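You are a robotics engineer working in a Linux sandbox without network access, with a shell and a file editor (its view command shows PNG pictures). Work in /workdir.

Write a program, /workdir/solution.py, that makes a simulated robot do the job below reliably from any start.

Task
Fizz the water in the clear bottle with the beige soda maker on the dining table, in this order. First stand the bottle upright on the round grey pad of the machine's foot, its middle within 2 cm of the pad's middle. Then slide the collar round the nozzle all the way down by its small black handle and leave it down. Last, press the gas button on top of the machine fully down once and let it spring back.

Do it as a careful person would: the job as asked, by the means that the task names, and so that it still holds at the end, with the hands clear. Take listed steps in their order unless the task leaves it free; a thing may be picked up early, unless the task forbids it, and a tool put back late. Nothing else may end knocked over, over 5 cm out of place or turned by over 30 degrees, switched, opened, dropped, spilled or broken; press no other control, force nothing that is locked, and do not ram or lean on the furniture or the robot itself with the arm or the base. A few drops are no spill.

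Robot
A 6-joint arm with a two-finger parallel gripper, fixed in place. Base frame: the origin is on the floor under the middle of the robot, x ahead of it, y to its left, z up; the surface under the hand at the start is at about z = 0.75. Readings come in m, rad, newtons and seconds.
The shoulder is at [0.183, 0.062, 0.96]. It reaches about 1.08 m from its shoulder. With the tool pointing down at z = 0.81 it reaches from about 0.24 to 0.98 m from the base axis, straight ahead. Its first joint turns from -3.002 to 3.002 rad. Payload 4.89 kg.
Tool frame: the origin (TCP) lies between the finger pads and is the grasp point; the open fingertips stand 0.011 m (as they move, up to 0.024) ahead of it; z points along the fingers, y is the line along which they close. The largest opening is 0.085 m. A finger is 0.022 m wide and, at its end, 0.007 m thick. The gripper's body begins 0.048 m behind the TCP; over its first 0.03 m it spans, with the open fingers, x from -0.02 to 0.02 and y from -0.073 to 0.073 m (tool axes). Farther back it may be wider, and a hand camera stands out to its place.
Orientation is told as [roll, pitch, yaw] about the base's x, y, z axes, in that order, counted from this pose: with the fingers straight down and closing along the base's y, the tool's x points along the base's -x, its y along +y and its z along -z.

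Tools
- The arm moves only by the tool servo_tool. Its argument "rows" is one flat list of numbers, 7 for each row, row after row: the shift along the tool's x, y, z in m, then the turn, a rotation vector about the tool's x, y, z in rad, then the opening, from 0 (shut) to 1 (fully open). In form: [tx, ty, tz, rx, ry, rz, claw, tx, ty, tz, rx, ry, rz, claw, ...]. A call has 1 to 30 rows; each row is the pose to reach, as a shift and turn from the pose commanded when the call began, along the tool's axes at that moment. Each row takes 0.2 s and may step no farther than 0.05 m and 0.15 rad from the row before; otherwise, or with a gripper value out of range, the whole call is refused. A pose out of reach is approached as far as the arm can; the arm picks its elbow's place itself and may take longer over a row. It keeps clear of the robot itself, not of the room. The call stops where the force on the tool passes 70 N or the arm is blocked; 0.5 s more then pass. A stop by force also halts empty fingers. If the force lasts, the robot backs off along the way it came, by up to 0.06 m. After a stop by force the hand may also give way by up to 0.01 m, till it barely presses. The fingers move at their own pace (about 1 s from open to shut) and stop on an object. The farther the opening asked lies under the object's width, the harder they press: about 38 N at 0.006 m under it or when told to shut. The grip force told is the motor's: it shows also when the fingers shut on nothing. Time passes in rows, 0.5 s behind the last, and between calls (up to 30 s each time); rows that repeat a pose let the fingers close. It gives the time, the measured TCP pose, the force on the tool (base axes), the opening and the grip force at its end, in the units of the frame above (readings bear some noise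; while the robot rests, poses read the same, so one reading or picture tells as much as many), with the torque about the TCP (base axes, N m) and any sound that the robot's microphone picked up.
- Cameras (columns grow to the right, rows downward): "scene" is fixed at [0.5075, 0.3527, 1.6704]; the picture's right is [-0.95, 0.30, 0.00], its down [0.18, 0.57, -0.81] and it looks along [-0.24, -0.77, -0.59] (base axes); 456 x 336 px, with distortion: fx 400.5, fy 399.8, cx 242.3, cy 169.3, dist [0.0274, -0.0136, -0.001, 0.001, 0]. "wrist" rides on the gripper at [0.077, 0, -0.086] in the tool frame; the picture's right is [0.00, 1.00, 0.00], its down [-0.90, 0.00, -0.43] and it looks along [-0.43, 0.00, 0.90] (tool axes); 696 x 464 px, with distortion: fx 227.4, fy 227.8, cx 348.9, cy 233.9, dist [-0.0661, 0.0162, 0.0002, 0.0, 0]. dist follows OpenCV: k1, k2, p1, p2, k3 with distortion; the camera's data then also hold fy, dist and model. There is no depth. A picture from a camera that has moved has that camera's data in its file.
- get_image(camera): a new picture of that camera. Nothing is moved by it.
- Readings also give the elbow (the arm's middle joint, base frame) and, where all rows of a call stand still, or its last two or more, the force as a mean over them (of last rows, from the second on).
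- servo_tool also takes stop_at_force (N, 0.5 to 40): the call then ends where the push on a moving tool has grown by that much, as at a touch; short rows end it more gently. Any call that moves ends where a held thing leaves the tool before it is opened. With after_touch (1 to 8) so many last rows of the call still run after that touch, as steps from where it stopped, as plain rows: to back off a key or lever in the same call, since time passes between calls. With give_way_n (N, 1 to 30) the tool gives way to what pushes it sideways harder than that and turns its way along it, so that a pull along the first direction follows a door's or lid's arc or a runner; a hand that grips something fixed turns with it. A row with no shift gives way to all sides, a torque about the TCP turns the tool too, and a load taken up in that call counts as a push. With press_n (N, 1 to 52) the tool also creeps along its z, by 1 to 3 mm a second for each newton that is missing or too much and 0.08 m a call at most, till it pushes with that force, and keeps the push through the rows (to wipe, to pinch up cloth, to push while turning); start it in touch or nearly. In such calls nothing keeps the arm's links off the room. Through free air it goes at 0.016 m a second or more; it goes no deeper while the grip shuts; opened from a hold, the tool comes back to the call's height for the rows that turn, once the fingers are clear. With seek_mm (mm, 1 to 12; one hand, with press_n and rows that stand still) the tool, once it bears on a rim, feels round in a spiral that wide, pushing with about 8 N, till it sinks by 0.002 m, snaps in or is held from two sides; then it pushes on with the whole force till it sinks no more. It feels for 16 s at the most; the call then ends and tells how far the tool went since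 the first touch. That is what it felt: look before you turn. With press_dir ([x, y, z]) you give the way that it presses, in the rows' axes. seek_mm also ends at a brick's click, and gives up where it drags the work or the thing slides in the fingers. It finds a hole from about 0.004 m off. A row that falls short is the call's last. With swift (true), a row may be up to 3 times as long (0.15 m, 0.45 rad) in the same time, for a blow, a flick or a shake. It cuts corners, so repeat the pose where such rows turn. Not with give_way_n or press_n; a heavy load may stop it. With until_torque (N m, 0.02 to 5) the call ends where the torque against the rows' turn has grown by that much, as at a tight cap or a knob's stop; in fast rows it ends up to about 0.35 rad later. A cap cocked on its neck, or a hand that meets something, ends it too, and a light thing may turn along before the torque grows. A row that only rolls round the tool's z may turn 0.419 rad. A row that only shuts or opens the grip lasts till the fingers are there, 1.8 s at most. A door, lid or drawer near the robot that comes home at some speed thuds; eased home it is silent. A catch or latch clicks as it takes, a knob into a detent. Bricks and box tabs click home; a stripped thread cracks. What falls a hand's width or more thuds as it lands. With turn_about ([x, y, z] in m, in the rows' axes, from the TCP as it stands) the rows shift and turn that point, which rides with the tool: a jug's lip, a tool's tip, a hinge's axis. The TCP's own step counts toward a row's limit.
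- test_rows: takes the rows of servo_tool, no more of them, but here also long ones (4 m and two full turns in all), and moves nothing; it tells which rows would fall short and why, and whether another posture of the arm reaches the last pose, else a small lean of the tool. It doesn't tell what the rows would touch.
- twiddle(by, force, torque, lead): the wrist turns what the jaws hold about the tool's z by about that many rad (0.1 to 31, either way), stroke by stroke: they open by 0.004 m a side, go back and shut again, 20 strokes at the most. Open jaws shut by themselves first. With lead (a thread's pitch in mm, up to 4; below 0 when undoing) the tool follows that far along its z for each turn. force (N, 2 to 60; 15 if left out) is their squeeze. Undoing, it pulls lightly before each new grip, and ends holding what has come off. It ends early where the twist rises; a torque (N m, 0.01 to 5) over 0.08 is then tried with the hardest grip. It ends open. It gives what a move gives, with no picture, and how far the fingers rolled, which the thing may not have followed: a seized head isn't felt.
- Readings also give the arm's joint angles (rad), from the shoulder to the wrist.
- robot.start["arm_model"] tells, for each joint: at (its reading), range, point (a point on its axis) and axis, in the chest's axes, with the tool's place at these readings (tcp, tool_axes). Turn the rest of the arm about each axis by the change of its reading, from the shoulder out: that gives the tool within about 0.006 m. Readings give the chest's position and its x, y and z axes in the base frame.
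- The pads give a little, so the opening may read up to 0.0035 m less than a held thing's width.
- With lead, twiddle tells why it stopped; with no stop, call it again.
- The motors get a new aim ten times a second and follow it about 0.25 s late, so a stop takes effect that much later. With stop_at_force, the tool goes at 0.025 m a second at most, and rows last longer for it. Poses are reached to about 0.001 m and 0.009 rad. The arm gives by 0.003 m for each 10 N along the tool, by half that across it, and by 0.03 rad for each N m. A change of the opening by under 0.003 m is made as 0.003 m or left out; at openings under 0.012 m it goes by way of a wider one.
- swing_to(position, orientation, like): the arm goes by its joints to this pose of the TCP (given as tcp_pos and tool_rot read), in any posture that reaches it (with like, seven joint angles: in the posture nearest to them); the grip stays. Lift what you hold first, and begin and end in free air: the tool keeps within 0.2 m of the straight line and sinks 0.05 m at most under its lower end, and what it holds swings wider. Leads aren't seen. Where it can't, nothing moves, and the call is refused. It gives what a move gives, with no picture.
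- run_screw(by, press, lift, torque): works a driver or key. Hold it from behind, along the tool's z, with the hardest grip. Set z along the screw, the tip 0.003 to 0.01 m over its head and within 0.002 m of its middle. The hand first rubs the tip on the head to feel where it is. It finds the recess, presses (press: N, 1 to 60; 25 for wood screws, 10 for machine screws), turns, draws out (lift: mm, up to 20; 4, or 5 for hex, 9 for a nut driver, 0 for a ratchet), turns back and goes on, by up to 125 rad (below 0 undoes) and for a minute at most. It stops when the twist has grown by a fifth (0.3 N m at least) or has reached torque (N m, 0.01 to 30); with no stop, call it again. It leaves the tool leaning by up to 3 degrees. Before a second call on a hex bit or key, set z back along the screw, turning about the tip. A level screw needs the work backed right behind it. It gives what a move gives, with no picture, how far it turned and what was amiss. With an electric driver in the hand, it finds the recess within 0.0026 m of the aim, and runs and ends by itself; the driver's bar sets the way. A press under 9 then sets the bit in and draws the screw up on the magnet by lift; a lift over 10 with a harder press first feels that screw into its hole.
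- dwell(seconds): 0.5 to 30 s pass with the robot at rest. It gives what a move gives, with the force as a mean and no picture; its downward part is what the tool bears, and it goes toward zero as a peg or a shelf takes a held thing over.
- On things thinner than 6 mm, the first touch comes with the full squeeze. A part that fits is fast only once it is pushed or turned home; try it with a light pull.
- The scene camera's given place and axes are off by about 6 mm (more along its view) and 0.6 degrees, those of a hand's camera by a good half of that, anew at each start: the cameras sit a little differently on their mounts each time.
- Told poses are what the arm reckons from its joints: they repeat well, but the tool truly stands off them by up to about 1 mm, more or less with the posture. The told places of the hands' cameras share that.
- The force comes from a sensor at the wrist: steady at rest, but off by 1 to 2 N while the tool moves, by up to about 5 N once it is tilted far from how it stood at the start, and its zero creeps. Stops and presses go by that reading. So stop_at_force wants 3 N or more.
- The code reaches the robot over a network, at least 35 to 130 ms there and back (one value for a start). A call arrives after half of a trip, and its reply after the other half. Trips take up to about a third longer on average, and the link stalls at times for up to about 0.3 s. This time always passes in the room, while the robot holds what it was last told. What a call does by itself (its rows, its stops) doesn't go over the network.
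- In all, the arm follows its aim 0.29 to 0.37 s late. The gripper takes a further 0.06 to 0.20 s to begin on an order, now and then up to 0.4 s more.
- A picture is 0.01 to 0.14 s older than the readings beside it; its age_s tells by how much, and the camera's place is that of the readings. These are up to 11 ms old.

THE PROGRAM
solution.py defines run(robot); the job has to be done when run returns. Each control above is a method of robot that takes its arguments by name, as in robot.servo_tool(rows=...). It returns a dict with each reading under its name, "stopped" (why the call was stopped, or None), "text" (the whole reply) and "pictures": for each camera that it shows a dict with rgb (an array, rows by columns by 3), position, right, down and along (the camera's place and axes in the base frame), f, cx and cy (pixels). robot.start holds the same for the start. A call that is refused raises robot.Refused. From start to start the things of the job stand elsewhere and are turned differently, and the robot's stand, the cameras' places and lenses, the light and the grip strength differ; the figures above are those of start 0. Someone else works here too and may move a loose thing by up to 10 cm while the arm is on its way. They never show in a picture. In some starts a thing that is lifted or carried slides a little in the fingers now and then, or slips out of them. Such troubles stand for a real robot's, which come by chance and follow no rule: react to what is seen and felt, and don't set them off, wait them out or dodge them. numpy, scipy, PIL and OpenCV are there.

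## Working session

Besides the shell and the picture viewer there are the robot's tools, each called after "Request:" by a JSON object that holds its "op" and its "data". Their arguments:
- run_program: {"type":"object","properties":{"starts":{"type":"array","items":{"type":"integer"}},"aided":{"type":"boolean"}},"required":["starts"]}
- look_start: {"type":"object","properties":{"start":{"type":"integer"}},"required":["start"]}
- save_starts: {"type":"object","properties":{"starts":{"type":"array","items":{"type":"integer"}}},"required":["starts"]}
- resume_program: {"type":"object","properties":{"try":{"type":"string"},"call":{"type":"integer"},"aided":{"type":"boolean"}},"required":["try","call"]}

Start 0 reads:
clock: 0.0
tcp_pos: [0.3202, -0.2186, 1.3218]
tool_rot: [-0.002, -0.002, 0.0]
ft_force: [0.0, 0.0, 0.0]
torque: [0.0, 0.0, 0.0]
grip_width: 0.0853
gripper_force: 0.0
joint angles: [-1.105, -0.302, 0.0, 1.342, 1.042, 1.571, -1.103]
elbow: [0.0089, 0.1159, 1.3661]
chest position: [0.0, 0.0002, 0.9599]
chest axes: [[1.0, 0.0, 0.0], [0.0, 1.0, 0.0], [0.0, 0.0, 1.0]]
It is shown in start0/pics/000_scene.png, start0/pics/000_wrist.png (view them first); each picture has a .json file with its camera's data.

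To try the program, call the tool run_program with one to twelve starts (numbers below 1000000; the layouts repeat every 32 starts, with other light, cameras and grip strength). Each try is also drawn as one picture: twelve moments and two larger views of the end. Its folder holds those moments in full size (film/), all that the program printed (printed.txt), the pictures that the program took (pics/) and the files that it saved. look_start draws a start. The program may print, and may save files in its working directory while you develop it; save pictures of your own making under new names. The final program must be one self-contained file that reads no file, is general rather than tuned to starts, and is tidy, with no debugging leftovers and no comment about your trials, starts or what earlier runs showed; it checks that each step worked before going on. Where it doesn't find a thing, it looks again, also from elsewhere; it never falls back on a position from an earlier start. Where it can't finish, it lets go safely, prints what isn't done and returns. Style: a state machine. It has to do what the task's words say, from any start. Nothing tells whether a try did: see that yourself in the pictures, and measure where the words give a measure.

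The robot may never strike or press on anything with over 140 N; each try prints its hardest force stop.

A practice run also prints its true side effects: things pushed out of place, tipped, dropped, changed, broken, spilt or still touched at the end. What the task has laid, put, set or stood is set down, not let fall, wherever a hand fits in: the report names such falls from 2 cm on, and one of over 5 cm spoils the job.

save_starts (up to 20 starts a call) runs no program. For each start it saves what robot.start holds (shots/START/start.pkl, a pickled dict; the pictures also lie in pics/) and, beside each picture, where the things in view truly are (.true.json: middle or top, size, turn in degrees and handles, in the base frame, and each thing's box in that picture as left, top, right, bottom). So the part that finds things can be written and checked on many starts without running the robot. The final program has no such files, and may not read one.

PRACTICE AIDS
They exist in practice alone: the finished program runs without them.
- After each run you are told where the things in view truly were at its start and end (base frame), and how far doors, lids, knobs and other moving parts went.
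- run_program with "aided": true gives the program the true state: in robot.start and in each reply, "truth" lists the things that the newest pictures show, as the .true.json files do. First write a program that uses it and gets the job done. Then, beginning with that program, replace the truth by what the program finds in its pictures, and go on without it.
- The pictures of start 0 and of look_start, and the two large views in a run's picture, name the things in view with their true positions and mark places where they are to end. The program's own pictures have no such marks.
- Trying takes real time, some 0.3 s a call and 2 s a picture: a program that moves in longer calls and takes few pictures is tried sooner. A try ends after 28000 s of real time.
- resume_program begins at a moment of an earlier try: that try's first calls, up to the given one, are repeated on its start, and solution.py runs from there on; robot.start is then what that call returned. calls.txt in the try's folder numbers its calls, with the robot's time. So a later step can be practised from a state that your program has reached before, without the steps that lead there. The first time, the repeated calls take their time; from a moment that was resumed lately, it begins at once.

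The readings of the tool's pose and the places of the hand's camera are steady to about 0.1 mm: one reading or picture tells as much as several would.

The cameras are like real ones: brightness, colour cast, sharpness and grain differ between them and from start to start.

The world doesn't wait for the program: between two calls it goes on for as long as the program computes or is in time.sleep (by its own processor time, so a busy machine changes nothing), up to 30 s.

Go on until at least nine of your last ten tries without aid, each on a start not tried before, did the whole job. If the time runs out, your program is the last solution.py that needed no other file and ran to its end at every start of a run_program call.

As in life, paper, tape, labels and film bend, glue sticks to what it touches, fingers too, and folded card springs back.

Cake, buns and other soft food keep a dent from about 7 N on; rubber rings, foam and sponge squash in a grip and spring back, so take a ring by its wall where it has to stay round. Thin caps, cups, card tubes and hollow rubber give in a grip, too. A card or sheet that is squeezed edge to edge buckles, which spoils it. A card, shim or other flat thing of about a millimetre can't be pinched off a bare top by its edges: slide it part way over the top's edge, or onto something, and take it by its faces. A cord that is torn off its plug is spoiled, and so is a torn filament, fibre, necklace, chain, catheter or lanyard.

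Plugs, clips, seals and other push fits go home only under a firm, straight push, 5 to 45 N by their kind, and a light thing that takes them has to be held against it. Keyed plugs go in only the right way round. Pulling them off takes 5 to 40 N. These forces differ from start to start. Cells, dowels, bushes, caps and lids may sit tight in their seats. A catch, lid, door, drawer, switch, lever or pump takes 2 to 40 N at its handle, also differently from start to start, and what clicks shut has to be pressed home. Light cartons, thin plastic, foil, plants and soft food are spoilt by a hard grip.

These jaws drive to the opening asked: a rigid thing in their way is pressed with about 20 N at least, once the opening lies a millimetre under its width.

```bash
cd /workdir; ls -laR . | head -50; cat start0/pics/*.json; nproc; free -g; python3 -c "import cv2, numpy, scipy; print(cv2.__version__, numpy.__version__, scipy.__version__)"
```

```text
.:
total 16
drwxr-xr-x  4 agent agent 4096 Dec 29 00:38 .
drwxr-xr-x 22 root  root  4096 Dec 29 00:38 ..
drwxr-xr-x  2 agent agent 4096 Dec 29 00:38 pics
drwxr-xr-x  3 agent agent 4096 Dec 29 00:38 start0

./pics:
total 8
drwxr-xr-x 2 agent agent 4096 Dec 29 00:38 .
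drwxr-xr-x 4 agent agent 4096 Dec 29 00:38 ..

./start0:
total 12
drwxr-xr-x 3 agent agent 4096 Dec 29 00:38 .
drwxr-xr-x 4 agent agent 4096 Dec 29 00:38 ..
drwxr-xr-x 2 agent agent 4096 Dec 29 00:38 pics

./start0/pics:
total 616
drwxr-xr-x 2 agent agent   4096 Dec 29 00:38 .
drwxr-xr-x 3 agent agent   4096 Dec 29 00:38 ..
-rw-r--r-- 1 agent agent    275 Jan  1  1970 000_scene.json
-rw-r--r-- 1 agent agent 215735 Jan  1  1970 000_scene.png
-rw-r--r-- 1 agent agent    273 Jan  1  1970 000_wrist.json
-rw-r--r-- 1 agent agent 397087 Jan  1  1970 000_wrist.png
{"position": [0.5075, 0.3527, 1.6704], "right": [-0.9548, 0.2971, 0.0], "down": [0.1763, 0.5664, -0.8051], "along": [-0.2392, -0.7687, -0.5932], "f": 400.5, "cx": 242.3, "cy": 169.3, "fy": 399.8, "dist": [0.0274, -0.0136, -0.001, 0.001, 0], "model": "radial", "age_s": 0.052}{"position": [0.2437, -0.2186, 1.4085], "right": [0.0022, 1.0, -0.0014], "down": [0.9025, -0.0013, 0.4308], "along": [0.4308, -0.0022, -0.9025], "f": 227.4, "cx": 348.9, "cy": 233.9, "fy": 227.8, "dist": [-0.0661, 0.0162, 0.0002, 0.0, 0], "model": "radial", "age_s": 0.017}2
               total        used        free      shared  buff/cache   available
Mem:               3           0           3           0           0           3
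Swap:              0           0           0
4.12.0 2.3.5 1.16.1
```

View /workdir/start0/pics/000_scene.png

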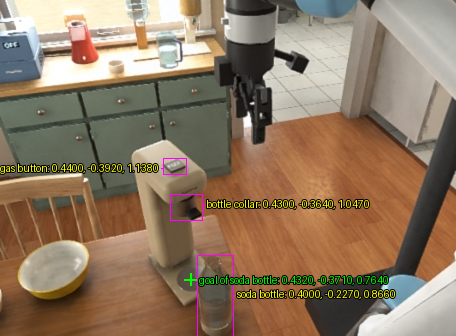

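View /workdir/start0/pics/000_wrist.png

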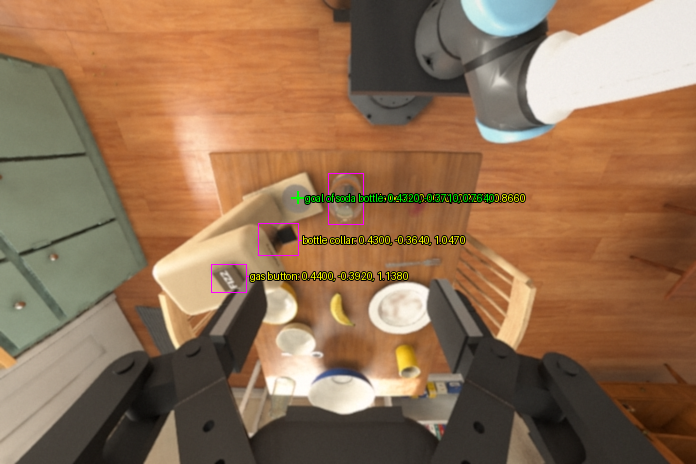

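Request:
{"op": "save_starts", "data": {"starts": [0,1,2,3,4,5,6,7,8,9,10,11,12,13,14,15,16,17,18,19]}}

```text
shots/0: start.pkl, pics/000_scene.true.json, pics/000_wrist.true.json
shots/1: start.pkl, pics/000_scene.true.json, pics/000_wrist.true.json
shots/2: start.pkl, pics/000_scene.true.json, pics/000_wrist.true.json
shots/3: start.pkl, pics/000_scene.true.json, pics/000_wrist.true.json
shots/4: start.pkl, pics/000_scene.true.json, pics/000_wrist.true.json
shots/5: start.pkl, pics/000_scene.true.json, pics/000_wrist.true.json
shots/6: start.pkl, pics/000_scene.true.json, pics/000_wrist.true.json
shots/7: start.pkl, pics/000_scene.true.json, pics/000_wrist.true.json
shots/8: start.pkl, pics/000_scene.true.json, pics/000_wrist.true.json
shots/9: start.pkl, pics/000_scene.true.json, pics/000_wrist.true.json
shots/10: start.pkl, pics/000_scene.true.json, pics/000_wrist.true.json
shots/11: start.pkl, pics/000_scene.true.json, pics/000_wrist.true.json
shots/12: start.pkl, pics/000_scene.true.json, pics/000_wrist.true.json
shots/13: start.pkl, pics/000_scene.true.json, pics/000_wrist.true.json
shots/14: start.pkl, pics/000_scene.true.json, pics/000_wrist.true.json
shots/15: start.pkl, pics/000_scene.true.json, pics/000_wrist.true.json
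shots/16: start.pkl, pics/000_scene.true.json, pics/000_wrist.true.json
shots/17: start.pkl, pics/000_scene.true.json, pics/000_wrist.true.json
shots/18: start.pkl, pics/000_scene.true.json, pics/000_wrist.true.json
shots/19: start.pkl, pics/000_scene.true.json, pics/000_wrist.true.json
```

```bash
cd /workdir; ls -R shots/0; cat shots/0/pics/*.true.json; python3 -c "
import pickle
d=pickle.load(open('shots/0/start.pkl','rb'))
for k,v in d.items():
    if k=='pictures':
        for c,p in v.items():
            print(c,{a:(b.shape if hasattr(b,'shape') else b) for a,b in p.items()})
    else: print(k,repr(v))
"
```

```text
shots/0:
pics
start.pkl

shots/0/pics:
000_scene.json
000_scene.png
000_scene.true.json
000_wrist.json
000_wrist.png
000_wrist.true.json
{"time_s": 0.0, "things": [{"name": "soda bottle", "centre": [0.4, -0.227, 0.866], "size": [0.08, 0.077, 0.232], "yaw": 57.0, "tilt": 0, "foot_top_z": [0.75, 0.982], "box": [197, 255, 233, 337]}, {"name": "soda maker foot", "top": [0.432, -0.371, 0.764], "size": [0.024, 0.024], "yaw": -160.0}, {"name": "bottle collar", "centre": [0.43, -0.364, 1.047], "handles": [[0.416, -0.326, 1.04]], "moves": "slides", "axis": [0.0, 0.0, -1.0], "now": 0.0, "shut_open": [0.0, 0.05], "box": [170, 194, 202, 220]}, {"name": "gas button", "centre": [0.44, -0.392, 1.138], "handles": [[0.44, -0.392, 1.141]], "moves": "slides", "axis": [0.0, 0.0, -1.0], "now": -0.0, "shut_open": [0.0, 0.003], "box": [163, 158, 186, 174]}]}{"time_s": 0.0, "things": [{"name": "soda bottle", "centre": [0.4, -0.227, 0.866], "size": [0.08, 0.077, 0.232], "yaw": 57.0, "tilt": 0, "foot_top_z": [0.75, 0.982], "box": [328, 173, 363, 224]}, {"name": "soda maker foot", "top": [0.432, -0.371, 0.764], "size": [0.024, 0.024], "yaw": -160.0}, {"name": "bottle collar",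 "centre": [0.43, -0.364, 1.047], "handles": [[0.416, -0.326, 1.04]], "moves": "slides", "axis": [0.0, 0.0, -1.0], "now": 0.0, "shut_open": [0.0, 0.05], "box": [258, 223, 298, 255]}, {"name": "gas button", "centre": [0.44, -0.392, 1.138], "handles": [[0.44, -0.392, 1.141]], "moves": "slides", "axis": [0.0, 0.0, -1.0], "now": -0.0, "shut_open": [0.0, 0.003], "box": [211, 264, 246, 292]}]}stopped None
text 'clock: 0.0\ntcp_pos: [0.3202, -0.2186, 1.3218]\ntool_rot: [-0.002, -0.002, 0.0]\nft_force: [0.0, 0.0, 0.0]\ntorque: [0.0, 0.0, 0.0]\ngrip_width: 0.0853\ngripper_force: 0.0\njoint angles: [-1.105, -0.302, 0.0, 1.342, 1.042, 1.571, -1.103]\nelbow: [0.0089, 0.1159, 1.3661]\nchest position: [0.0, 0.0002, 0.9599]\nchest axes: [[1.0, 0.0, 0.0], [0.0, 1.0, 0.0], [0.0, 0.0, 1.0]]'
clock 0.0
tcp_pos [0.3202, -0.2186, 1.3218]
tool_rot [-0.002, -0.002, 0.0]
ft_force [0.0, 0.0, 0.0]
torque [0.0, 0.0, 0.0]
grip_width 0.0853
gripper_force 0.0
joint angles [-1.105, -0.302, 0.0, 1.342, 1.042, 1.571, -1.103]
elbow [0.0089, 0.1159, 1.3661]
chest position [0.0, 0.0002, 0.9599]
chest axes [[1.0, 0.0, 0.0], [0.0, 1.0, 0.0], [0.0, 0.0, 1.0]]
scene {'position': (3,), 'right': (3,), 'down': (3,), 'along': (3,), 'f': 400.5, 'cx': 242.3, 'cy': 169.3, 'fy': 399.8, 'dist': (5,), 'model': 'radial', 'age_s': 0.052, 'rgb': (336, 456, 3)}
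wrist {'position': (3,), 'right': (3,), 'down': (3,), 'along': (3,), 'f': 227.4, 'cx': 348.9, 'cy': 233.9, 'fy': 227.8, 'dist': (5,), 'model': 'radial', 'age_s': 0.017, 'rgb': (464, 696, 3)}
arm_model {'at': [-1.10427, -0.30159, 0.0, 1.34286, 1.04283, 1.57045, -1.10375], 'range': [[-2.96706, 2.96706], [-1.65806, 1.95477], [0.0, 0.0], [0.03491, 2.86234], [-1.15192, 4.76475], [-2.96706, 2.96706], [-3.05433, 3.05433]], 'point': [[0.06, 0.0, 0.0], [0.1833, 0.0621, 0.0], [0.1833, 0.0621, 0.0], [0.0095, 0.1159, 0.4058], [0.1617, -0.1863, 0.6038], [0.2751, -0.1292, 0.6038], [0.3202, -0.2186, 0.5039]], 'axis': [[0.0, 0.0, 1.0], [0.8931, 0.4498, 0.0], [0.0, 0.0, 0.0], [0.8931, 0.4498, 0.0], [-0.8931, -0.4498, 0.0], [-0.4498, 0.8931, -0.0014], [0.001, -0.001, -1.0]], 'slides': [False, False, False, False, False, False, False], 'tcp': [0.3203, -0.2188, 0.3619], 'tool_axes': [[-1.0, 0.0005, -0.001], [0.0005, 1.0, -0.001], [0.001, -0.001, -1.0]]}
```

Request:
{"op": "save_starts", "data": {"starts": [20,21]}}

```text
shots/20: start.pkl, pics/000_scene.true.json, pics/000_wrist.true.json
shots/21: start.pkl, pics/000_scene.true.json, pics/000_wrist.true.json
```

```bash
cd /workdir; cat > tab.py <<'E'
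import pickle,json,glob,numpy as np,cv2,sys
S=sorted(int(p.split('/')[1]) for p in glob.glob('shots/*'))
for s in S:
    d=pickle.load(open(f'shots/{s}/start.pkl','rb'))
    T={}
    for c in ['scene','wrist']:
        for t in json.load(open(f'shots/{s}/pics/000_{c}.true.json'))['things']:
            T.setdefault(t['name'],t); T[t['name']].setdefault('seen','');T[t['name']]['seen']+=c[0]
    print(s,'tcp',d['tcp_pos'],d['tool_rot'],'sh',np.round(d['arm_model']['point'][0],3),d['chest position'],'scene',d['scene']['position'],d['scene']['rgb'].shape,d['wrist']['rgb'].shape,d['wrist']['f'])
    for k,t in T.items():
        print('     ',k,{a:b for a,b in t.items() if a not in('name','box','moves','axis','now','tilt')})
E
python3 tab.py
```

```text
Traceback (most recent call last):
  File "/workdir/tab.py", line 9, in <module>
    print(s,'tcp',d['tcp_pos'],d['tool_rot'],'sh',np.round(d['arm_model']['point'][0],3),d['chest position'],'scene',d['scene']['position'],d['scene']['rgb'].shape,d['wrist']['rgb'].shape,d['wrist']['f'])
                                                                                                                     ~^^^^^^^^^
KeyError: 'scene'
```

```bash
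cd /workdir; sed -i "s/d\['scene'\]/d['pictures']['scene']/g; s/d\['wrist'\]/d['pictures']['wrist']/g" tab.py; python3 tab.py
```

```text
0 tcp [0.3202, -0.2186, 1.3218] [-0.002, -0.002, 0.0] sh [0.06 0.   0.  ] [0.0, 0.0002, 0.9599] scene [0.5075 0.3527 1.6704] (336, 456, 3) (464, 696, 3) 227.4
      soda bottle {'centre': [0.4, -0.227, 0.866], 'size': [0.08, 0.077, 0.232], 'yaw': 57.0, 'foot_top_z': [0.75, 0.982], 'seen': 'sw'}
      soda maker foot {'top': [0.432, -0.371, 0.764], 'size': [0.024, 0.024], 'yaw': -160.0, 'seen': 'sw'}
      bottle collar {'centre': [0.43, -0.364, 1.047], 'handles': [[0.416, -0.326, 1.04]], 'shut_open': [0.0, 0.05], 'seen': 'sw'}
      gas button {'centre': [0.44, -0.392, 1.138], 'handles': [[0.44, -0.392, 1.141]], 'shut_open': [0.0, 0.003], 'seen': 'sw'}
1 tcp [0.3584, -0.1489, 1.3396] [-0.002, -0.002, 0.002] sh [0.06 0.   0.  ] [-0.0001, 0.0, 0.9599] scene [0.3989 0.4247 1.5574] (336, 456, 3) (464, 696, 3) 227.4
      soda bottle {'centre': [0.484, -0.251, 0.866], 'size': [0.08, 0.077, 0.232], 'yaw': -40.0, 'foot_top_z': [0.75, 0.982], 'seen': 'sw'}
      soda maker foot {'top': [0.482, -0.471, 0.764], 'size': [0.024, 0.024], 'yaw': -160.0, 'seen': 'sw'}
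      bottle collar {'centre': [0.48, -0.464, 1.047], 'handles': [[0.466, -0.426, 1.04]], 'shut_open': [0.0, 0.05], 'seen': 'sw'}
      gas button {'centre': [0.49, -0.492, 1.138], 'handles': [[0.49, -0.492, 1.141]], 'shut_open': [0.0, 0.003], 'seen': 'sw'}
2 tcp [0.3876, 0.0168, 1.301] [0.0, 0.0, 0.0] sh [0.06 0.   0.  ] [0.0, 0.0001, 0.9599] scene [0.5175 0.4991 1.5728] (336, 456, 3) (464, 696, 3) 227.4
      soda bottle {'centre': [0.684, -0.264, 0.866], 'size': [0.08, 0.077, 0.232], 'yaw': 74.0, 'foot_top_z': [0.75, 0.982], 'seen': 'sw'}
      soda maker foot {'top': [0.482, -0.421, 0.764], 'size': [0.024, 0.024], 'yaw': -160.0, 'seen': 'sw'}
      bottle collar {'centre': [0.48, -0.414, 1.047], 'handles': [[0.466, -0.376, 1.04]], 'shut_open': [0.0, 0.05], 'seen': 'sw'}
      gas button {'centre': [0.49, -0.442, 1.138], 'handles': [[0.49, -0.442, 1.141]], 'shut_open': [0.0, 0.003], 'seen': 'sw'}
3 tcp [0.2715, -0.2776, 1.3787] [0.002, 0.0, 0.0] sh [0.06 0.   0.  ] [-0.0001, 0.0, 0.9599] scene [0.5549 0.3231 1.6469] (336, 456, 3) (464, 696, 3) 227.4
      soda bottle {'centre': [0.541, -0.275, 0.866], 'size': [0.08, 0.077, 0.232], 'yaw': 170.0, 'foot_top_z': [0.75, 0.982], 'seen': 'sw'}
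      soda maker foot {'top': [0.482, -0.421, 0.764], 'size': [0.024, 0.024], 'yaw': -160.0, 'seen': 'sw'}
      bottle collar {'centre': [0.48, -0.414, 1.047], 'handles': [[0.466, -0.376, 1.04]], 'shut_open': [0.0, 0.05], 'seen': 'sw'}
      gas button {'centre': [0.49, -0.442, 1.138], 'handles': [[0.49, -0.442, 1.141]], 'shut_open': [0.0, 0.003], 'seen': 'sw'}
4 tcp [0.2845, -0.3355, 1.3013] [0.0, -0.001, 0.0] sh [0.06 0.   0.  ] [-0.0, 0.0, 0.96] scene [0.3729 0.3578 1.6244] (336, 456, 3) (464, 696, 3) 227.4
      soda bottle {'centre': [0.637, -0.242, 0.866], 'size': [0.08, 0.077, 0.232], 'yaw': -110.0, 'foot_top_z': [0.75, 0.982], 'seen': 'sw'}
      soda maker foot {'top': [0.532, -0.471, 0.764], 'size': [0.024, 0.024], 'yaw': -160.0, 'seen': 'sw'}
      bottle collar {'centre': [0.53, -0.464, 1.047], 'handles': [[0.516, -0.426, 1.04]], 'shut_open': [0.0, 0.05], 'seen': 'sw'}
      gas button {'centre': [0.54, -0.492, 1.138], 'handles': [[0.54, -0.492, 1.141]], 'shut_open': [0.0, 0.003], 'seen': 'sw'}
5 tcp [0.217, -0.3218, 1.3015] [-0.002, -0.002, 0.0] sh [0.06 0.   0.  ] [-0.0, -0.0002, 0.96] scene [0.5088 0.3757 1.6206] (336, 456, 3) (464, 696, 3) 227.4
      soda bottle {'centre': [0.538, -0.248, 0.866], 'size': [0.08, 0.077, 0.232], 'yaw': -139.0, 'foot_top_z': [0.75, 0.982], 'seen': 'sw'}
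      soda maker foot {'top': [0.482, -0.421, 0.764], 'size': [0.024, 0.024], 'yaw': -160.0, 'seen': 'sw'}
      bottle collar {'centre': [0.48, -0.414, 1.047], 'handles': [[0.466, -0.376, 1.04]], 'shut_open': [0.0, 0.05], 'seen': 'sw'}
      gas button {'centre': [0.49, -0.442, 1.138], 'handles': [[0.49, -0.442, 1.141]], 'shut_open': [0.0, 0.003], 'seen': 'sw'}
6 tcp [0.3873, -0.0215, 1.3314] [0.0, 0.0, 0.0] sh [0.06 0.   0.  ] [0.0, 0.0001, 0.96] scene [0.5966 0.466  1.5407] (336, 456, 3) (464, 696, 3) 227.4
      soda bottle {'centre': [0.53, -0.178, 0.866], 'size': [0.08, 0.077, 0.232], 'yaw': -10.0, 'foot_top_z': [0.75, 0.982], 'seen': 'sw'}
      soda maker foot {'top': [0.482, -0.471, 0.764], 'size': [0.024, 0.024], 'yaw': -160.0, 'seen': 'sw'}
      bottle collar {'centre': [0.48, -0.464, 1.047], 'handles': [[0.466, -0.426, 1.04]], 'shut_open': [0.0, 0.05], 'seen': 'sw'}
      gas button {'centre': [0.49, -0.492, 1.138], 'handles': [[0.49, -0.492, 1.141]], 'shut_open': [0.0, 0.003], 'seen': 'sw'}
7 tcp [0.2501, -0.3527, 1.3011] [0.0, 0.0, 0.002] sh [0.06 0.   0.  ] [-0.0002, -0.0001, 0.96] scene [1.0213 0.9424 1.9845] (336, 456, 3) (464, 696, 3) 227.4
      soda bottle {'centre': [0.464, -0.183, 0.866], 'size': [0.08, 0.077, 0.232], 'yaw': 113.0, 'foot_top_z': [0.75, 0.982], 'seen': 'sw'}
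      soda maker foot {'top': [0.482, -0.471, 0.764], 'size': [0.024, 0.024], 'yaw': -160.0, 'seen': 'sw'}
      bottle collar {'centre': [0.48, -0.464, 1.047], 'handles': [[0.466, -0.426, 1.04]], 'shut_open': [0.0, 0.05], 'seen': 'sw'}
      gas button {'centre': [0.49, -0.492, 1.138], 'handles': [[0.49, -0.492, 1.141]], 'shut_open': [0.0, 0.003], 'seen': 'sw'}
8 tcp [0.3848, -0.0515, 1.3392] [0.0, 0.0, 0.0] sh [0.06 0.   0.  ] [-0.0, -0.0001, 0.9601] scene [0.5639 0.3103 1.7116] (336, 456, 3) (464, 696, 3) 227.4
      soda bottle {'centre': [0.585, -0.228, 0.866], 'size': [0.08, 0.077, 0.232], 'yaw': -132.0, 'foot_top_z': [0.75, 0.982], 'seen': 'sw'}
      soda maker foot {'top': [0.482, -0.471, 0.764], 'size': [0.024, 0.024], 'yaw': -160.0, 'seen': 'sw'}
      bottle collar {'centre': [0.48, -0.464, 1.047], 'handles': [[0.466, -0.426, 1.04]], 'shut_open': [0.0, 0.05], 'seen': 'sw'}
      gas button {'centre': [0.49, -0.492, 1.138], 'handles': [[0.49, -0.492, 1.141]], 'shut_open': [0.0, 0.003], 'seen': 'sw'}
9 tcp [0.2774, -0.3842, 1.3277] [-0.002, 0.0, 0.0] sh [0.06 0.   0.  ] [-0.0001, 0.0002, 0.9601] scene [0.4239 0.4431 1.6187] (336, 456, 3) (464, 696, 3) 227.4
      soda bottle {'centre': [0.429, -0.195, 0.866], 'size': [0.08, 0.077, 0.232], 'yaw': 151.0, 'foot_top_z': [0.75, 0.982], 'seen': 'sw'}
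      soda maker foot {'top': [0.482, -0.371, 0.764], 'size': [0.024, 0.024], 'yaw': -160.0, 'seen': 'sw'}
      bottle collar {'centre': [0.48, -0.364, 1.047], 'handles': [[0.466, -0.326, 1.04]], 'shut_open': [0.0, 0.05], 'seen': 'sw'}
      gas button {'centre': [0.49, -0.392, 1.138], 'handles': [[0.49, -0.392, 1.141]], 'shut_open': [0.0, 0.003], 'seen': 'sw'}
      soda maker {'centre': [0.498, -0.415, 0.942], 'size': [0.124, 0.21, 0.385], 'yaw': -160.0, 'foot_top_z': [0.75, 1.135], 'seen': 'sw'}
10 tcp [0.2885, -0.2596, 1.3716] [-0.004, -0.002, -0.002] sh [0.06 0.   0.  ] [-0.0001, 0.0, 0.96] scene [0.6744 0.35   1.5715] (336, 456, 3) (464, 696, 3) 227.4
      soda bottle {'centre': [0.666, -0.282, 0.866], 'size': [0.08, 0.077, 0.232], 'yaw': -178.0, 'foot_top_z': [0.75, 0.982], 'seen': 'sw'}
      soda maker foot {'top': [0.532, -0.471, 0.764], 'size': [0.024, 0.024], 'yaw': -160.0, 'seen': 'sw'}
      bottle collar {'centre': [0.53, -0.464, 1.047], 'handles': [[0.516, -0.426, 1.04]], 'shut_open': [0.0, 0.05], 'seen': 'sw'}
      gas button {'centre': [0.54, -0.492, 1.138], 'handles': [[0.54, -0.492, 1.141]], 'shut_open': [0.0, 0.003], 'seen': 'sw'}
11 tcp [0.2546, -0.2928, 1.3559] [0.0, 0.0, 0.0] sh [0.06 0.   0.  ] [-0.0001, -0.0001, 0.9601] scene [0.5142 0.3094 1.6922] (336, 456, 3) (464, 696, 3) 227.4
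      soda bottle {'centre': [0.398, -0.251, 0.866], 'size': [0.08, 0.077, 0.232], 'yaw': -157.0, 'foot_top_z': [0.75, 0.982], 'seen': 'sw'}
      soda maker foot {'top': [0.432, -0.421, 0.764], 'size': [0.024, 0.024], 'yaw': -160.0, 'seen': 'sw'}
      bottle collar {'centre': [0.43, -0.414, 1.047], 'handles': [[0.416, -0.376, 1.04]], 'shut_open': [0.0, 0.05], 'seen': 'sw'}
      gas button {'centre': [0.44, -0.442, 1.138], 'handles': [[0.44, -0.442, 1.141]], 'shut_open': [0.0, 0.003], 'seen': 'sw'}
12 tcp [0.3665, -0.1278, 1.3377] [0.0, 0.0, 0.0] sh [0.06 0.   0.  ] [0.0001, -0.0, 0.9602] scene [0.6691 0.4623 1.6328] (336, 456, 3) (464, 696, 3) 227.4
      soda bottle {'centre': [0.561, -0.068, 0.866], 'size': [0.08, 0.077, 0.232], 'yaw': -152.0, 'foot_top_z': [0.75, 0.982], 'seen': 'sw'}
      soda maker foot {'top': [0.482, -0.371, 0.764], 'size': [0.024, 0.024], 'yaw': -160.0, 'seen': 'sw'}
      bottle collar {'centre': [0.48, -0.364, 1.047], 'handles': [[0.466, -0.326, 1.04]], 'shut_open': [0.0, 0.05], 'seen': 'sw'}
      gas button {'centre': [0.49, -0.392, 1.138], 'handles': [[0.49, -0.392, 1.141]], 'shut_open': [0.0, 0.003], 'seen': 'sw'}
13 tcp [0.3876, -0.0045, 1.3302] [0.0, 0.0, 0.002] sh [0.06 0.   0.  ] [0.0, 0.0001, 0.9599] scene [0.4463 0.5692 2.0202] (336, 456, 3) (464, 696, 3) 227.4
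      soda bottle {'centre': [0.4, -0.226, 0.866], 'size': [0.08, 0.077, 0.232], 'yaw': -148.0, 'foot_top_z': [0.75, 0.982], 'seen': 'sw'}
      soda maker foot {'top': [0.482, -0.471, 0.764], 'size': [0.024, 0.024], 'yaw': -160.0, 'seen': 'sw'}
      bottle collar {'centre': [0.48, -0.464, 1.047], 'handles': [[0.466, -0.426, 1.04]], 'shut_open': [0.0, 0.05], 'seen': 'sw'}
      gas button {'centre': [0.49, -0.492, 1.138], 'handles': [[0.49, -0.492, 1.141]], 'shut_open': [0.0, 0.003], 'seen': 'sw'}
14 tcp [0.1162, -0.5482, 1.3417] [0.0, 0.0, 0.0] sh [0.06 0.   0.  ] [-0.0, 0.0001, 0.96] scene [0.6373 0.3166 1.5404] (336, 456, 3) (464, 696, 3) 227.4
      soda bottle {'centre': [0.447, -0.262, 0.866], 'size': [0.08, 0.077, 0.232], 'yaw': -141.0, 'foot_top_z': [0.75, 0.982], 'seen': 'sw'}
      soda maker foot {'top': [0.482, -0.421, 0.764], 'size': [0.024, 0.024], 'yaw': -160.0, 'seen': 'sw'}
      bottle collar {'centre': [0.48, -0.414, 1.047], 'handles': [[0.466, -0.376, 1.04]], 'shut_open': [0.0, 0.05], 'seen': 'sw'}
      gas button {'centre': [0.49, -0.442, 1.138], 'handles': [[0.49, -0.442, 1.141]], 'shut_open': [0.0, 0.003], 'seen': 'sw'}
15 tcp [0.3725, -0.1085, 1.3669] [0.0, 0.002, -0.002] sh [0.06 0.   0.  ] [0.0001, -0.0, 0.96] scene [1.0078 0.6447 1.6724] (336, 456, 3) (464, 696, 3) 227.4
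      soda bottle {'centre': [0.759, -0.276, 0.866], 'size': [0.08, 0.077, 0.232], 'yaw': 167.0, 'foot_top_z': [0.75, 0.982], 'seen': 'sw'}
      soda maker foot {'top': [0.532, -0.421, 0.764], 'size': [0.024, 0.024], 'yaw': -160.0, 'seen': 'sw'}
      bottle collar {'centre': [0.53, -0.414, 1.047], 'handles': [[0.516, -0.376, 1.04]], 'shut_open': [0.0, 0.05], 'seen': 'sw'}
      gas button {'centre': [0.54, -0.442, 1.138], 'handles': [[0.54, -0.442, 1.141]], 'shut_open': [0.0, 0.003], 'seen': 'sw'}
16 tcp [0.3241, -0.2123, 1.3529] [0.0, 0.0, 0.0] sh [0.06 0.   0.  ] [0.0001, 0.0001, 0.96] scene [0.4765 0.4476 1.6355] (336, 456, 3) (464, 696, 3) 227.4
      soda bottle {'centre': [0.565, -0.14, 0.866], 'size': [0.08, 0.077, 0.232], 'yaw': 22.0, 'foot_top_z': [0.75, 0.982], 'seen': 'sw'}
      soda maker foot {'top': [0.432, -0.421, 0.764], 'size': [0.024, 0.024], 'yaw': -160.0, 'seen': 'sw'}
      bottle collar {'centre': [0.43, -0.414, 1.047], 'handles': [[0.416, -0.376, 1.04]], 'shut_open': [0.0, 0.05], 'seen': 'sw'}
      gas button {'centre': [0.44, -0.442, 1.138], 'handles': [[0.44, -0.442, 1.141]], 'shut_open': [0.0, 0.003], 'seen': 'sw'}
17 tcp [0.3801, -0.0792, 1.3308] [0.002, 0.0, 0.0] sh [0.06 0.   0.  ] [0.0001, -0.0, 0.96] scene [0.676  0.3397 1.5912] (336, 456, 3) (464, 696, 3) 227.4
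      soda bottle {'centre': [0.441, -0.242, 0.866], 'size': [0.08, 0.077, 0.232], 'yaw': -88.0, 'foot_top_z': [0.75, 0.982], 'seen': 'sw'}
      soda maker foot {'top': [0.432, -0.421, 0.764], 'size': [0.024, 0.024], 'yaw': -160.0, 'seen': 'sw'}
      bottle collar {'centre': [0.43, -0.414, 1.047], 'handles': [[0.416, -0.376, 1.04]], 'shut_open': [0.0, 0.05], 'seen': 'sw'}
      gas button {'centre': [0.44, -0.442, 1.138], 'handles': [[0.44, -0.442, 1.141]], 'shut_open': [0.0, 0.003], 'seen': 'sw'}
18 tcp [0.374, -0.2259, 1.3387] [0.0, 0.0, 0.0] sh [0.06 0.   0.  ] [-0.0001, 0.0001, 0.9602] scene [0.7356 0.3534 1.5099] (336, 456, 3) (464, 696, 3) 227.4
      soda bottle {'centre': [0.639, -0.303, 0.866], 'size': [0.08, 0.077, 0.232], 'yaw': 67.0, 'foot_top_z': [0.75, 0.982], 'seen': 'sw'}
      soda maker foot {'top': [0.482, -0.471, 0.764], 'size': [0.024, 0.024], 'yaw': -160.0, 'seen': 'sw'}
      bottle collar {'centre': [0.48, -0.464, 1.047], 'handles': [[0.466, -0.426, 1.04]], 'shut_open': [0.0, 0.05], 'seen': 'sw'}
      gas button {'centre': [0.49, -0.492, 1.138], 'handles': [[0.49, -0.492, 1.141]], 'shut_open': [0.0, 0.003], 'seen': 'sw'}
19 tcp [0.3194, -0.36, 1.3009] [0.0, 0.0, 0.0] sh [0.06 0.   0.  ] [-0.0001, 0.0001, 0.9599] scene [0.8508 0.4312 1.5347] (336, 456, 3) (464, 696, 3) 227.4
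      soda bottle {'centre': [0.572, -0.09, 0.866], 'size': [0.08, 0.077, 0.232], 'yaw': 173.0, 'foot_top_z': [0.75, 0.982], 'seen': 'sw'}
      soda maker foot {'top': [0.482, -0.421, 0.764], 'size': [0.024, 0.024], 'yaw': -160.0, 'seen': 'sw'}
      bottle collar {'centre': [0.48, -0.414, 1.047], 'handles': [[0.466, -0.376, 1.04]], 'shut_open': [0.0, 0.05], 'seen': 'sw'}
      gas button {'centre': [0.49, -0.442, 1.138], 'handles': [[0.49, -0.442, 1.141]], 'shut_open': [0.0, 0.003], 'seen': 'sw'}
      soda maker {'centre': [0.498, -0.465, 0.942], 'size': [0.124, 0.21, 0.385], 'yaw': -160.0, 'foot_top_z': [0.75, 1.135], 'seen': 'sw'}
20 tcp [0.2313, -0.414, 1.301] [0.0, 0.0, 0.0] sh [0.06 0.   0.  ] [0.0001, -0.0001, 0.9603] scene [0.8181 0.6567 1.7824] (336, 456, 3) (464, 696, 3) 227.4
      soda bottle {'centre': [0.613, -0.2, 0.866], 'size': [0.08, 0.077, 0.232], 'yaw': -55.0, 'foot_top_z': [0.75, 0.982], 'seen': 'sw'}
      soda maker foot {'top': [0.532, -0.421, 0.764], 'size': [0.024, 0.024], 'yaw': -160.0, 'seen': 'sw'}
      bottle collar {'centre': [0.53, -0.414, 1.047], 'handles': [[0.516, -0.376, 1.04]], 'shut_open': [0.0, 0.05], 'seen': 'sw'}
      gas button {'centre': [0.54, -0.442, 1.138], 'handles': [[0.54, -0.442, 1.141]], 'shut_open': [0.0, 0.003], 'seen': 'sw'}
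21 tcp [0.1827, -0.5298, 1.3218] [-0.001, 0.0, 0.0] sh [0.06 0.   0.  ] [0.0001, 0.0, 0.9601] scene [0.48   0.6669 1.7623] (336, 456, 3) (464, 696, 3) 227.4
      soda bottle {'centre': [0.551, -0.222, 0.866], 'size': [0.08, 0.077, 0.232], 'yaw': -119.0, 'foot_top_z': [0.75, 0.982], 'seen': 'sw'}
      soda maker foot {'top': [0.482, -0.421, 0.764], 'size': [0.024, 0.024], 'yaw': -160.0, 'seen': 'sw'}
      bottle collar {'centre': [0.48, -0.414, 1.047], 'handles': [[0.466, -0.376, 1.04]], 'shut_open': [0.0, 0.05], 'seen': 'sw'}
      gas button {'centre': [0.49, -0.442, 1.138], 'handles': [[0.49, -0.442, 1.141]], 'shut_open': [0.0, 0.003], 'seen': 'sw'}
```

```bash
cd /workdir; mkdir -p v; cat > mont.py <<'E'
import cv2,numpy as np,sys
def mont(ims,cols,scale=1.0):
    ims=[cv2.resize(i,None,fx=scale,fy=scale,interpolation=cv2.INTER_AREA if scale<1 else cv2.INTER_CUBIC) for i in ims]
    h=max(i.shape[0] for i in ims);w=max(i.shape[1] for i in ims)
    ims=[cv2.copyMakeBorder(i,0,h-i.shape[0],0,w-i.shape[1],cv2.BORDER_CONSTANT) for i in ims]
    while len(ims)%cols: ims.append(np.zeros_like(ims[0]))
    return np.vstack([np.hstack(ims[i:i+cols]) for i in range(0,len(ims),cols)])
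if __name__=='__main__':
    out,cols,scale=sys.argv[1],int(sys.argv[2]),float(sys.argv[3])
    cv2.imwrite(out,mont([cv2.imread(f) for f in sys.argv[4:]],cols,scale))
E
python3 mont.py v/a.png 4 1 $(for i in 0 1 2 3 4 5 6 7 8 9 10 11; do echo shots/$i/pics/000_scene.png; done)
python3 mont.py v/b.png 3 0.9 $(for i in 1 2 4 7 9 13 14 15 19 ; do echo shots/$i/pics/000_wrist.png; done)
```

```text
(no output)
```

View /workdir/v/a.png

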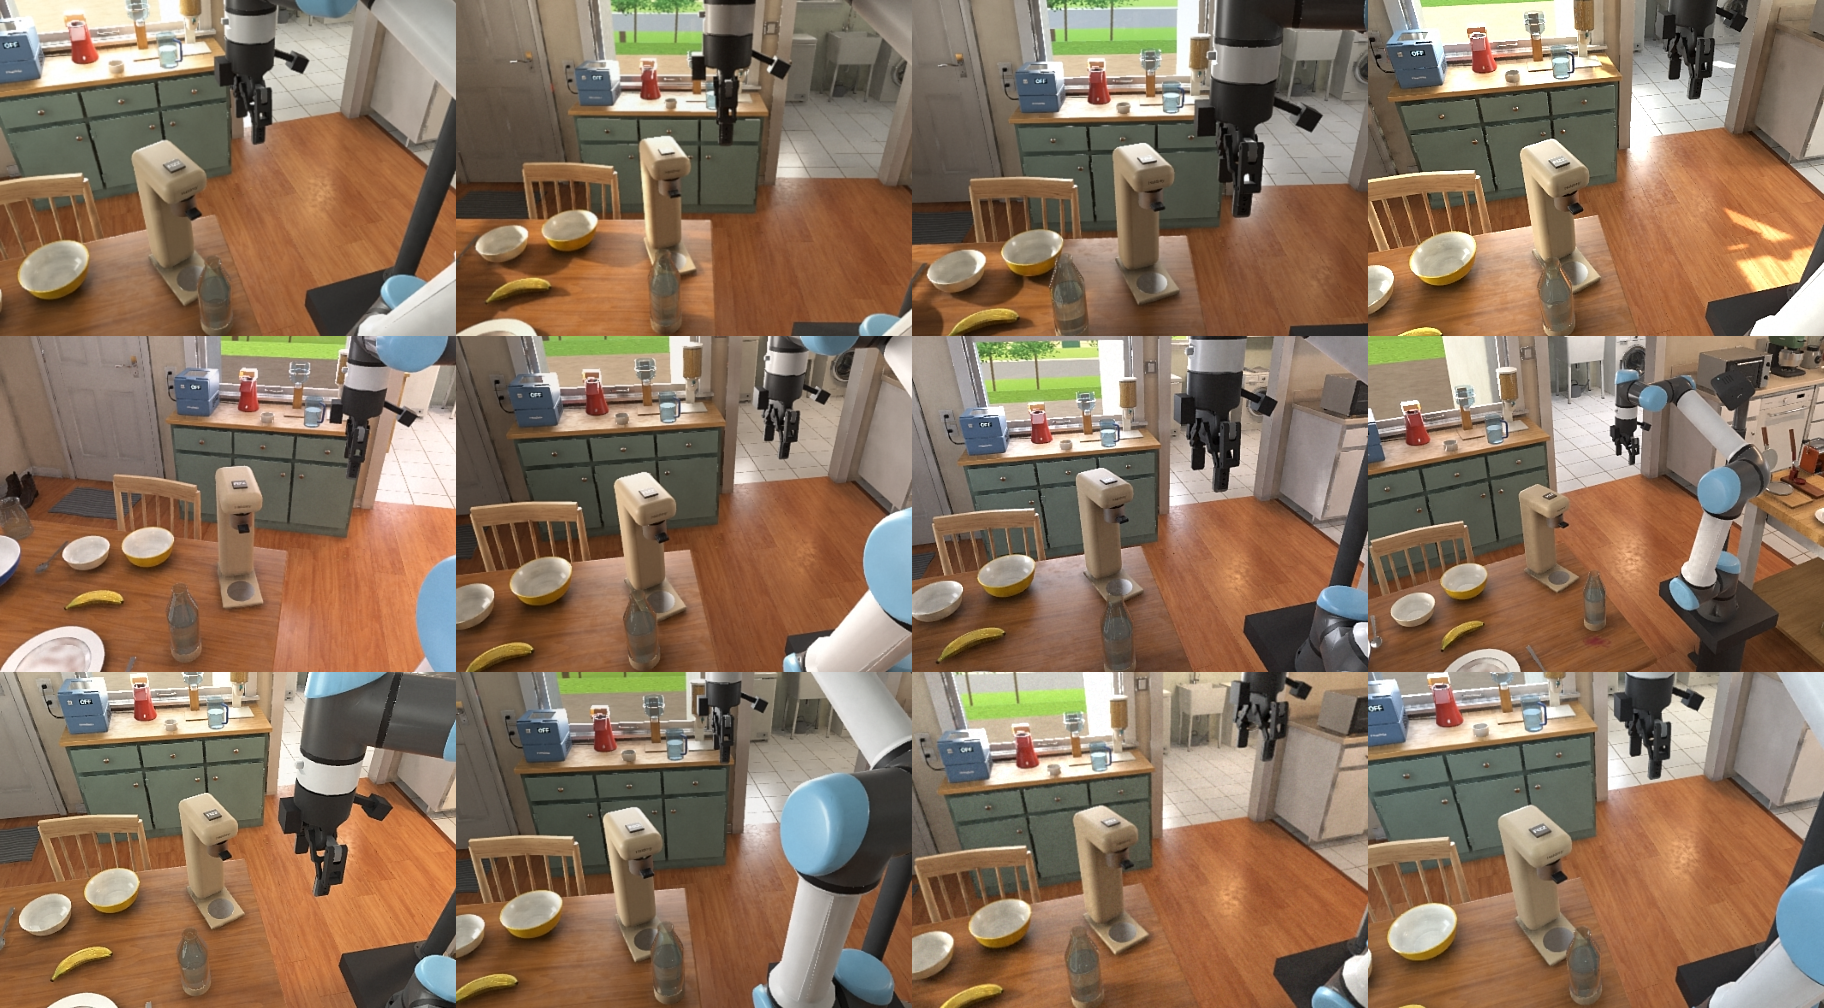

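View /workdir/v/b.png

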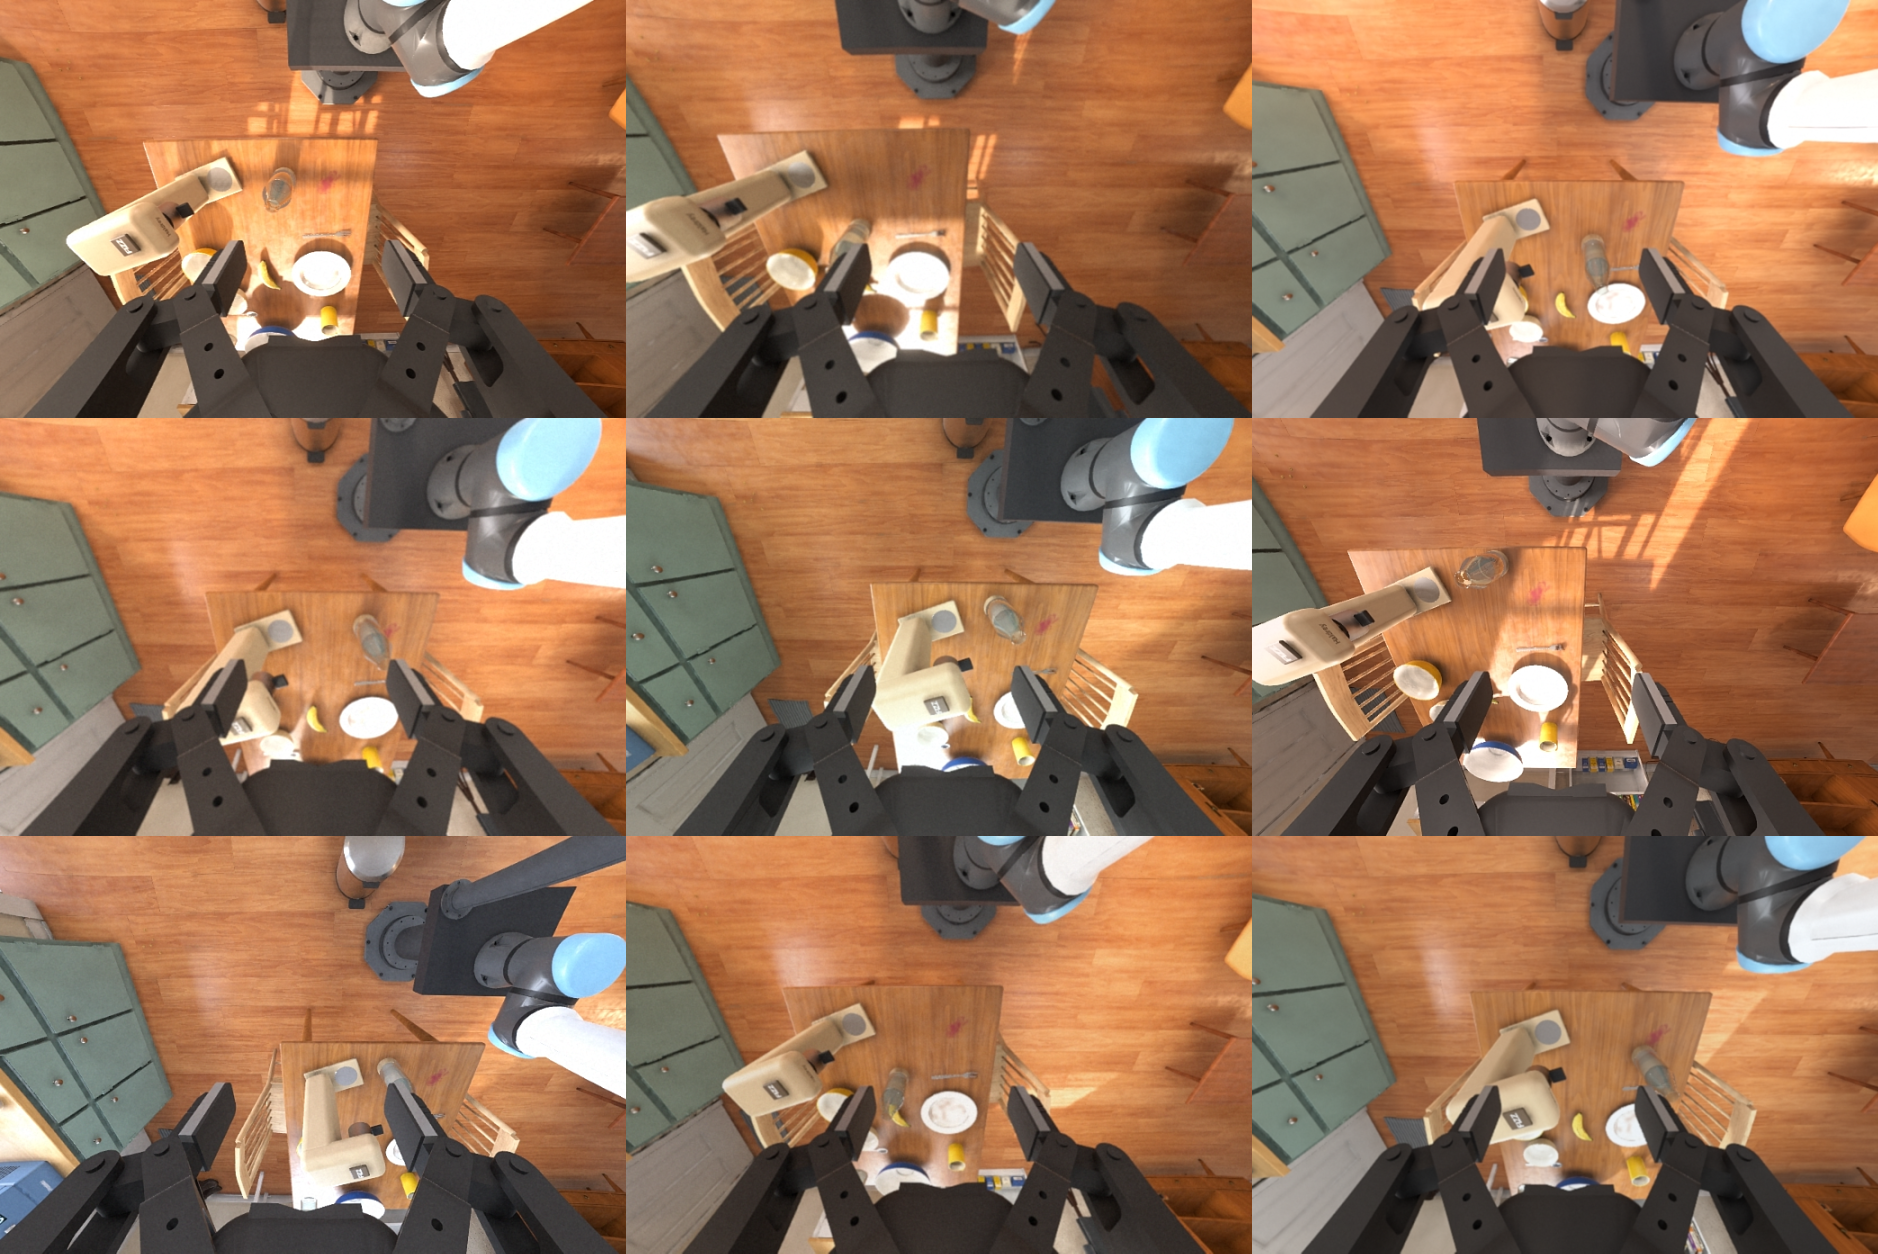

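```bash
cd /workdir; python3 -c "
import cv2,json,numpy as np
from mont import mont
ims=[]
for s in [0,2,4,8,10,7]:
    im=cv2.imread(f'shots/{s}/pics/000_scene.png')
    T={t['name']:t for t in json.load(open(f'shots/{s}/pics/000_scene.true.json'))['things']}
    b=T['bottle collar']['box'];cx=(b[0]+b[2])//2;cy=(b[1]+b[3])//2
    im=cv2.copyMakeBorder(im,200,200,200,200,0)
    ims.append(im[cy+200-75:cy+200+145,cx+200-85:cx+200+65])
cv2.imwrite('v/a.png',mont(ims,3,4))
"
```

```text
(no output)
```

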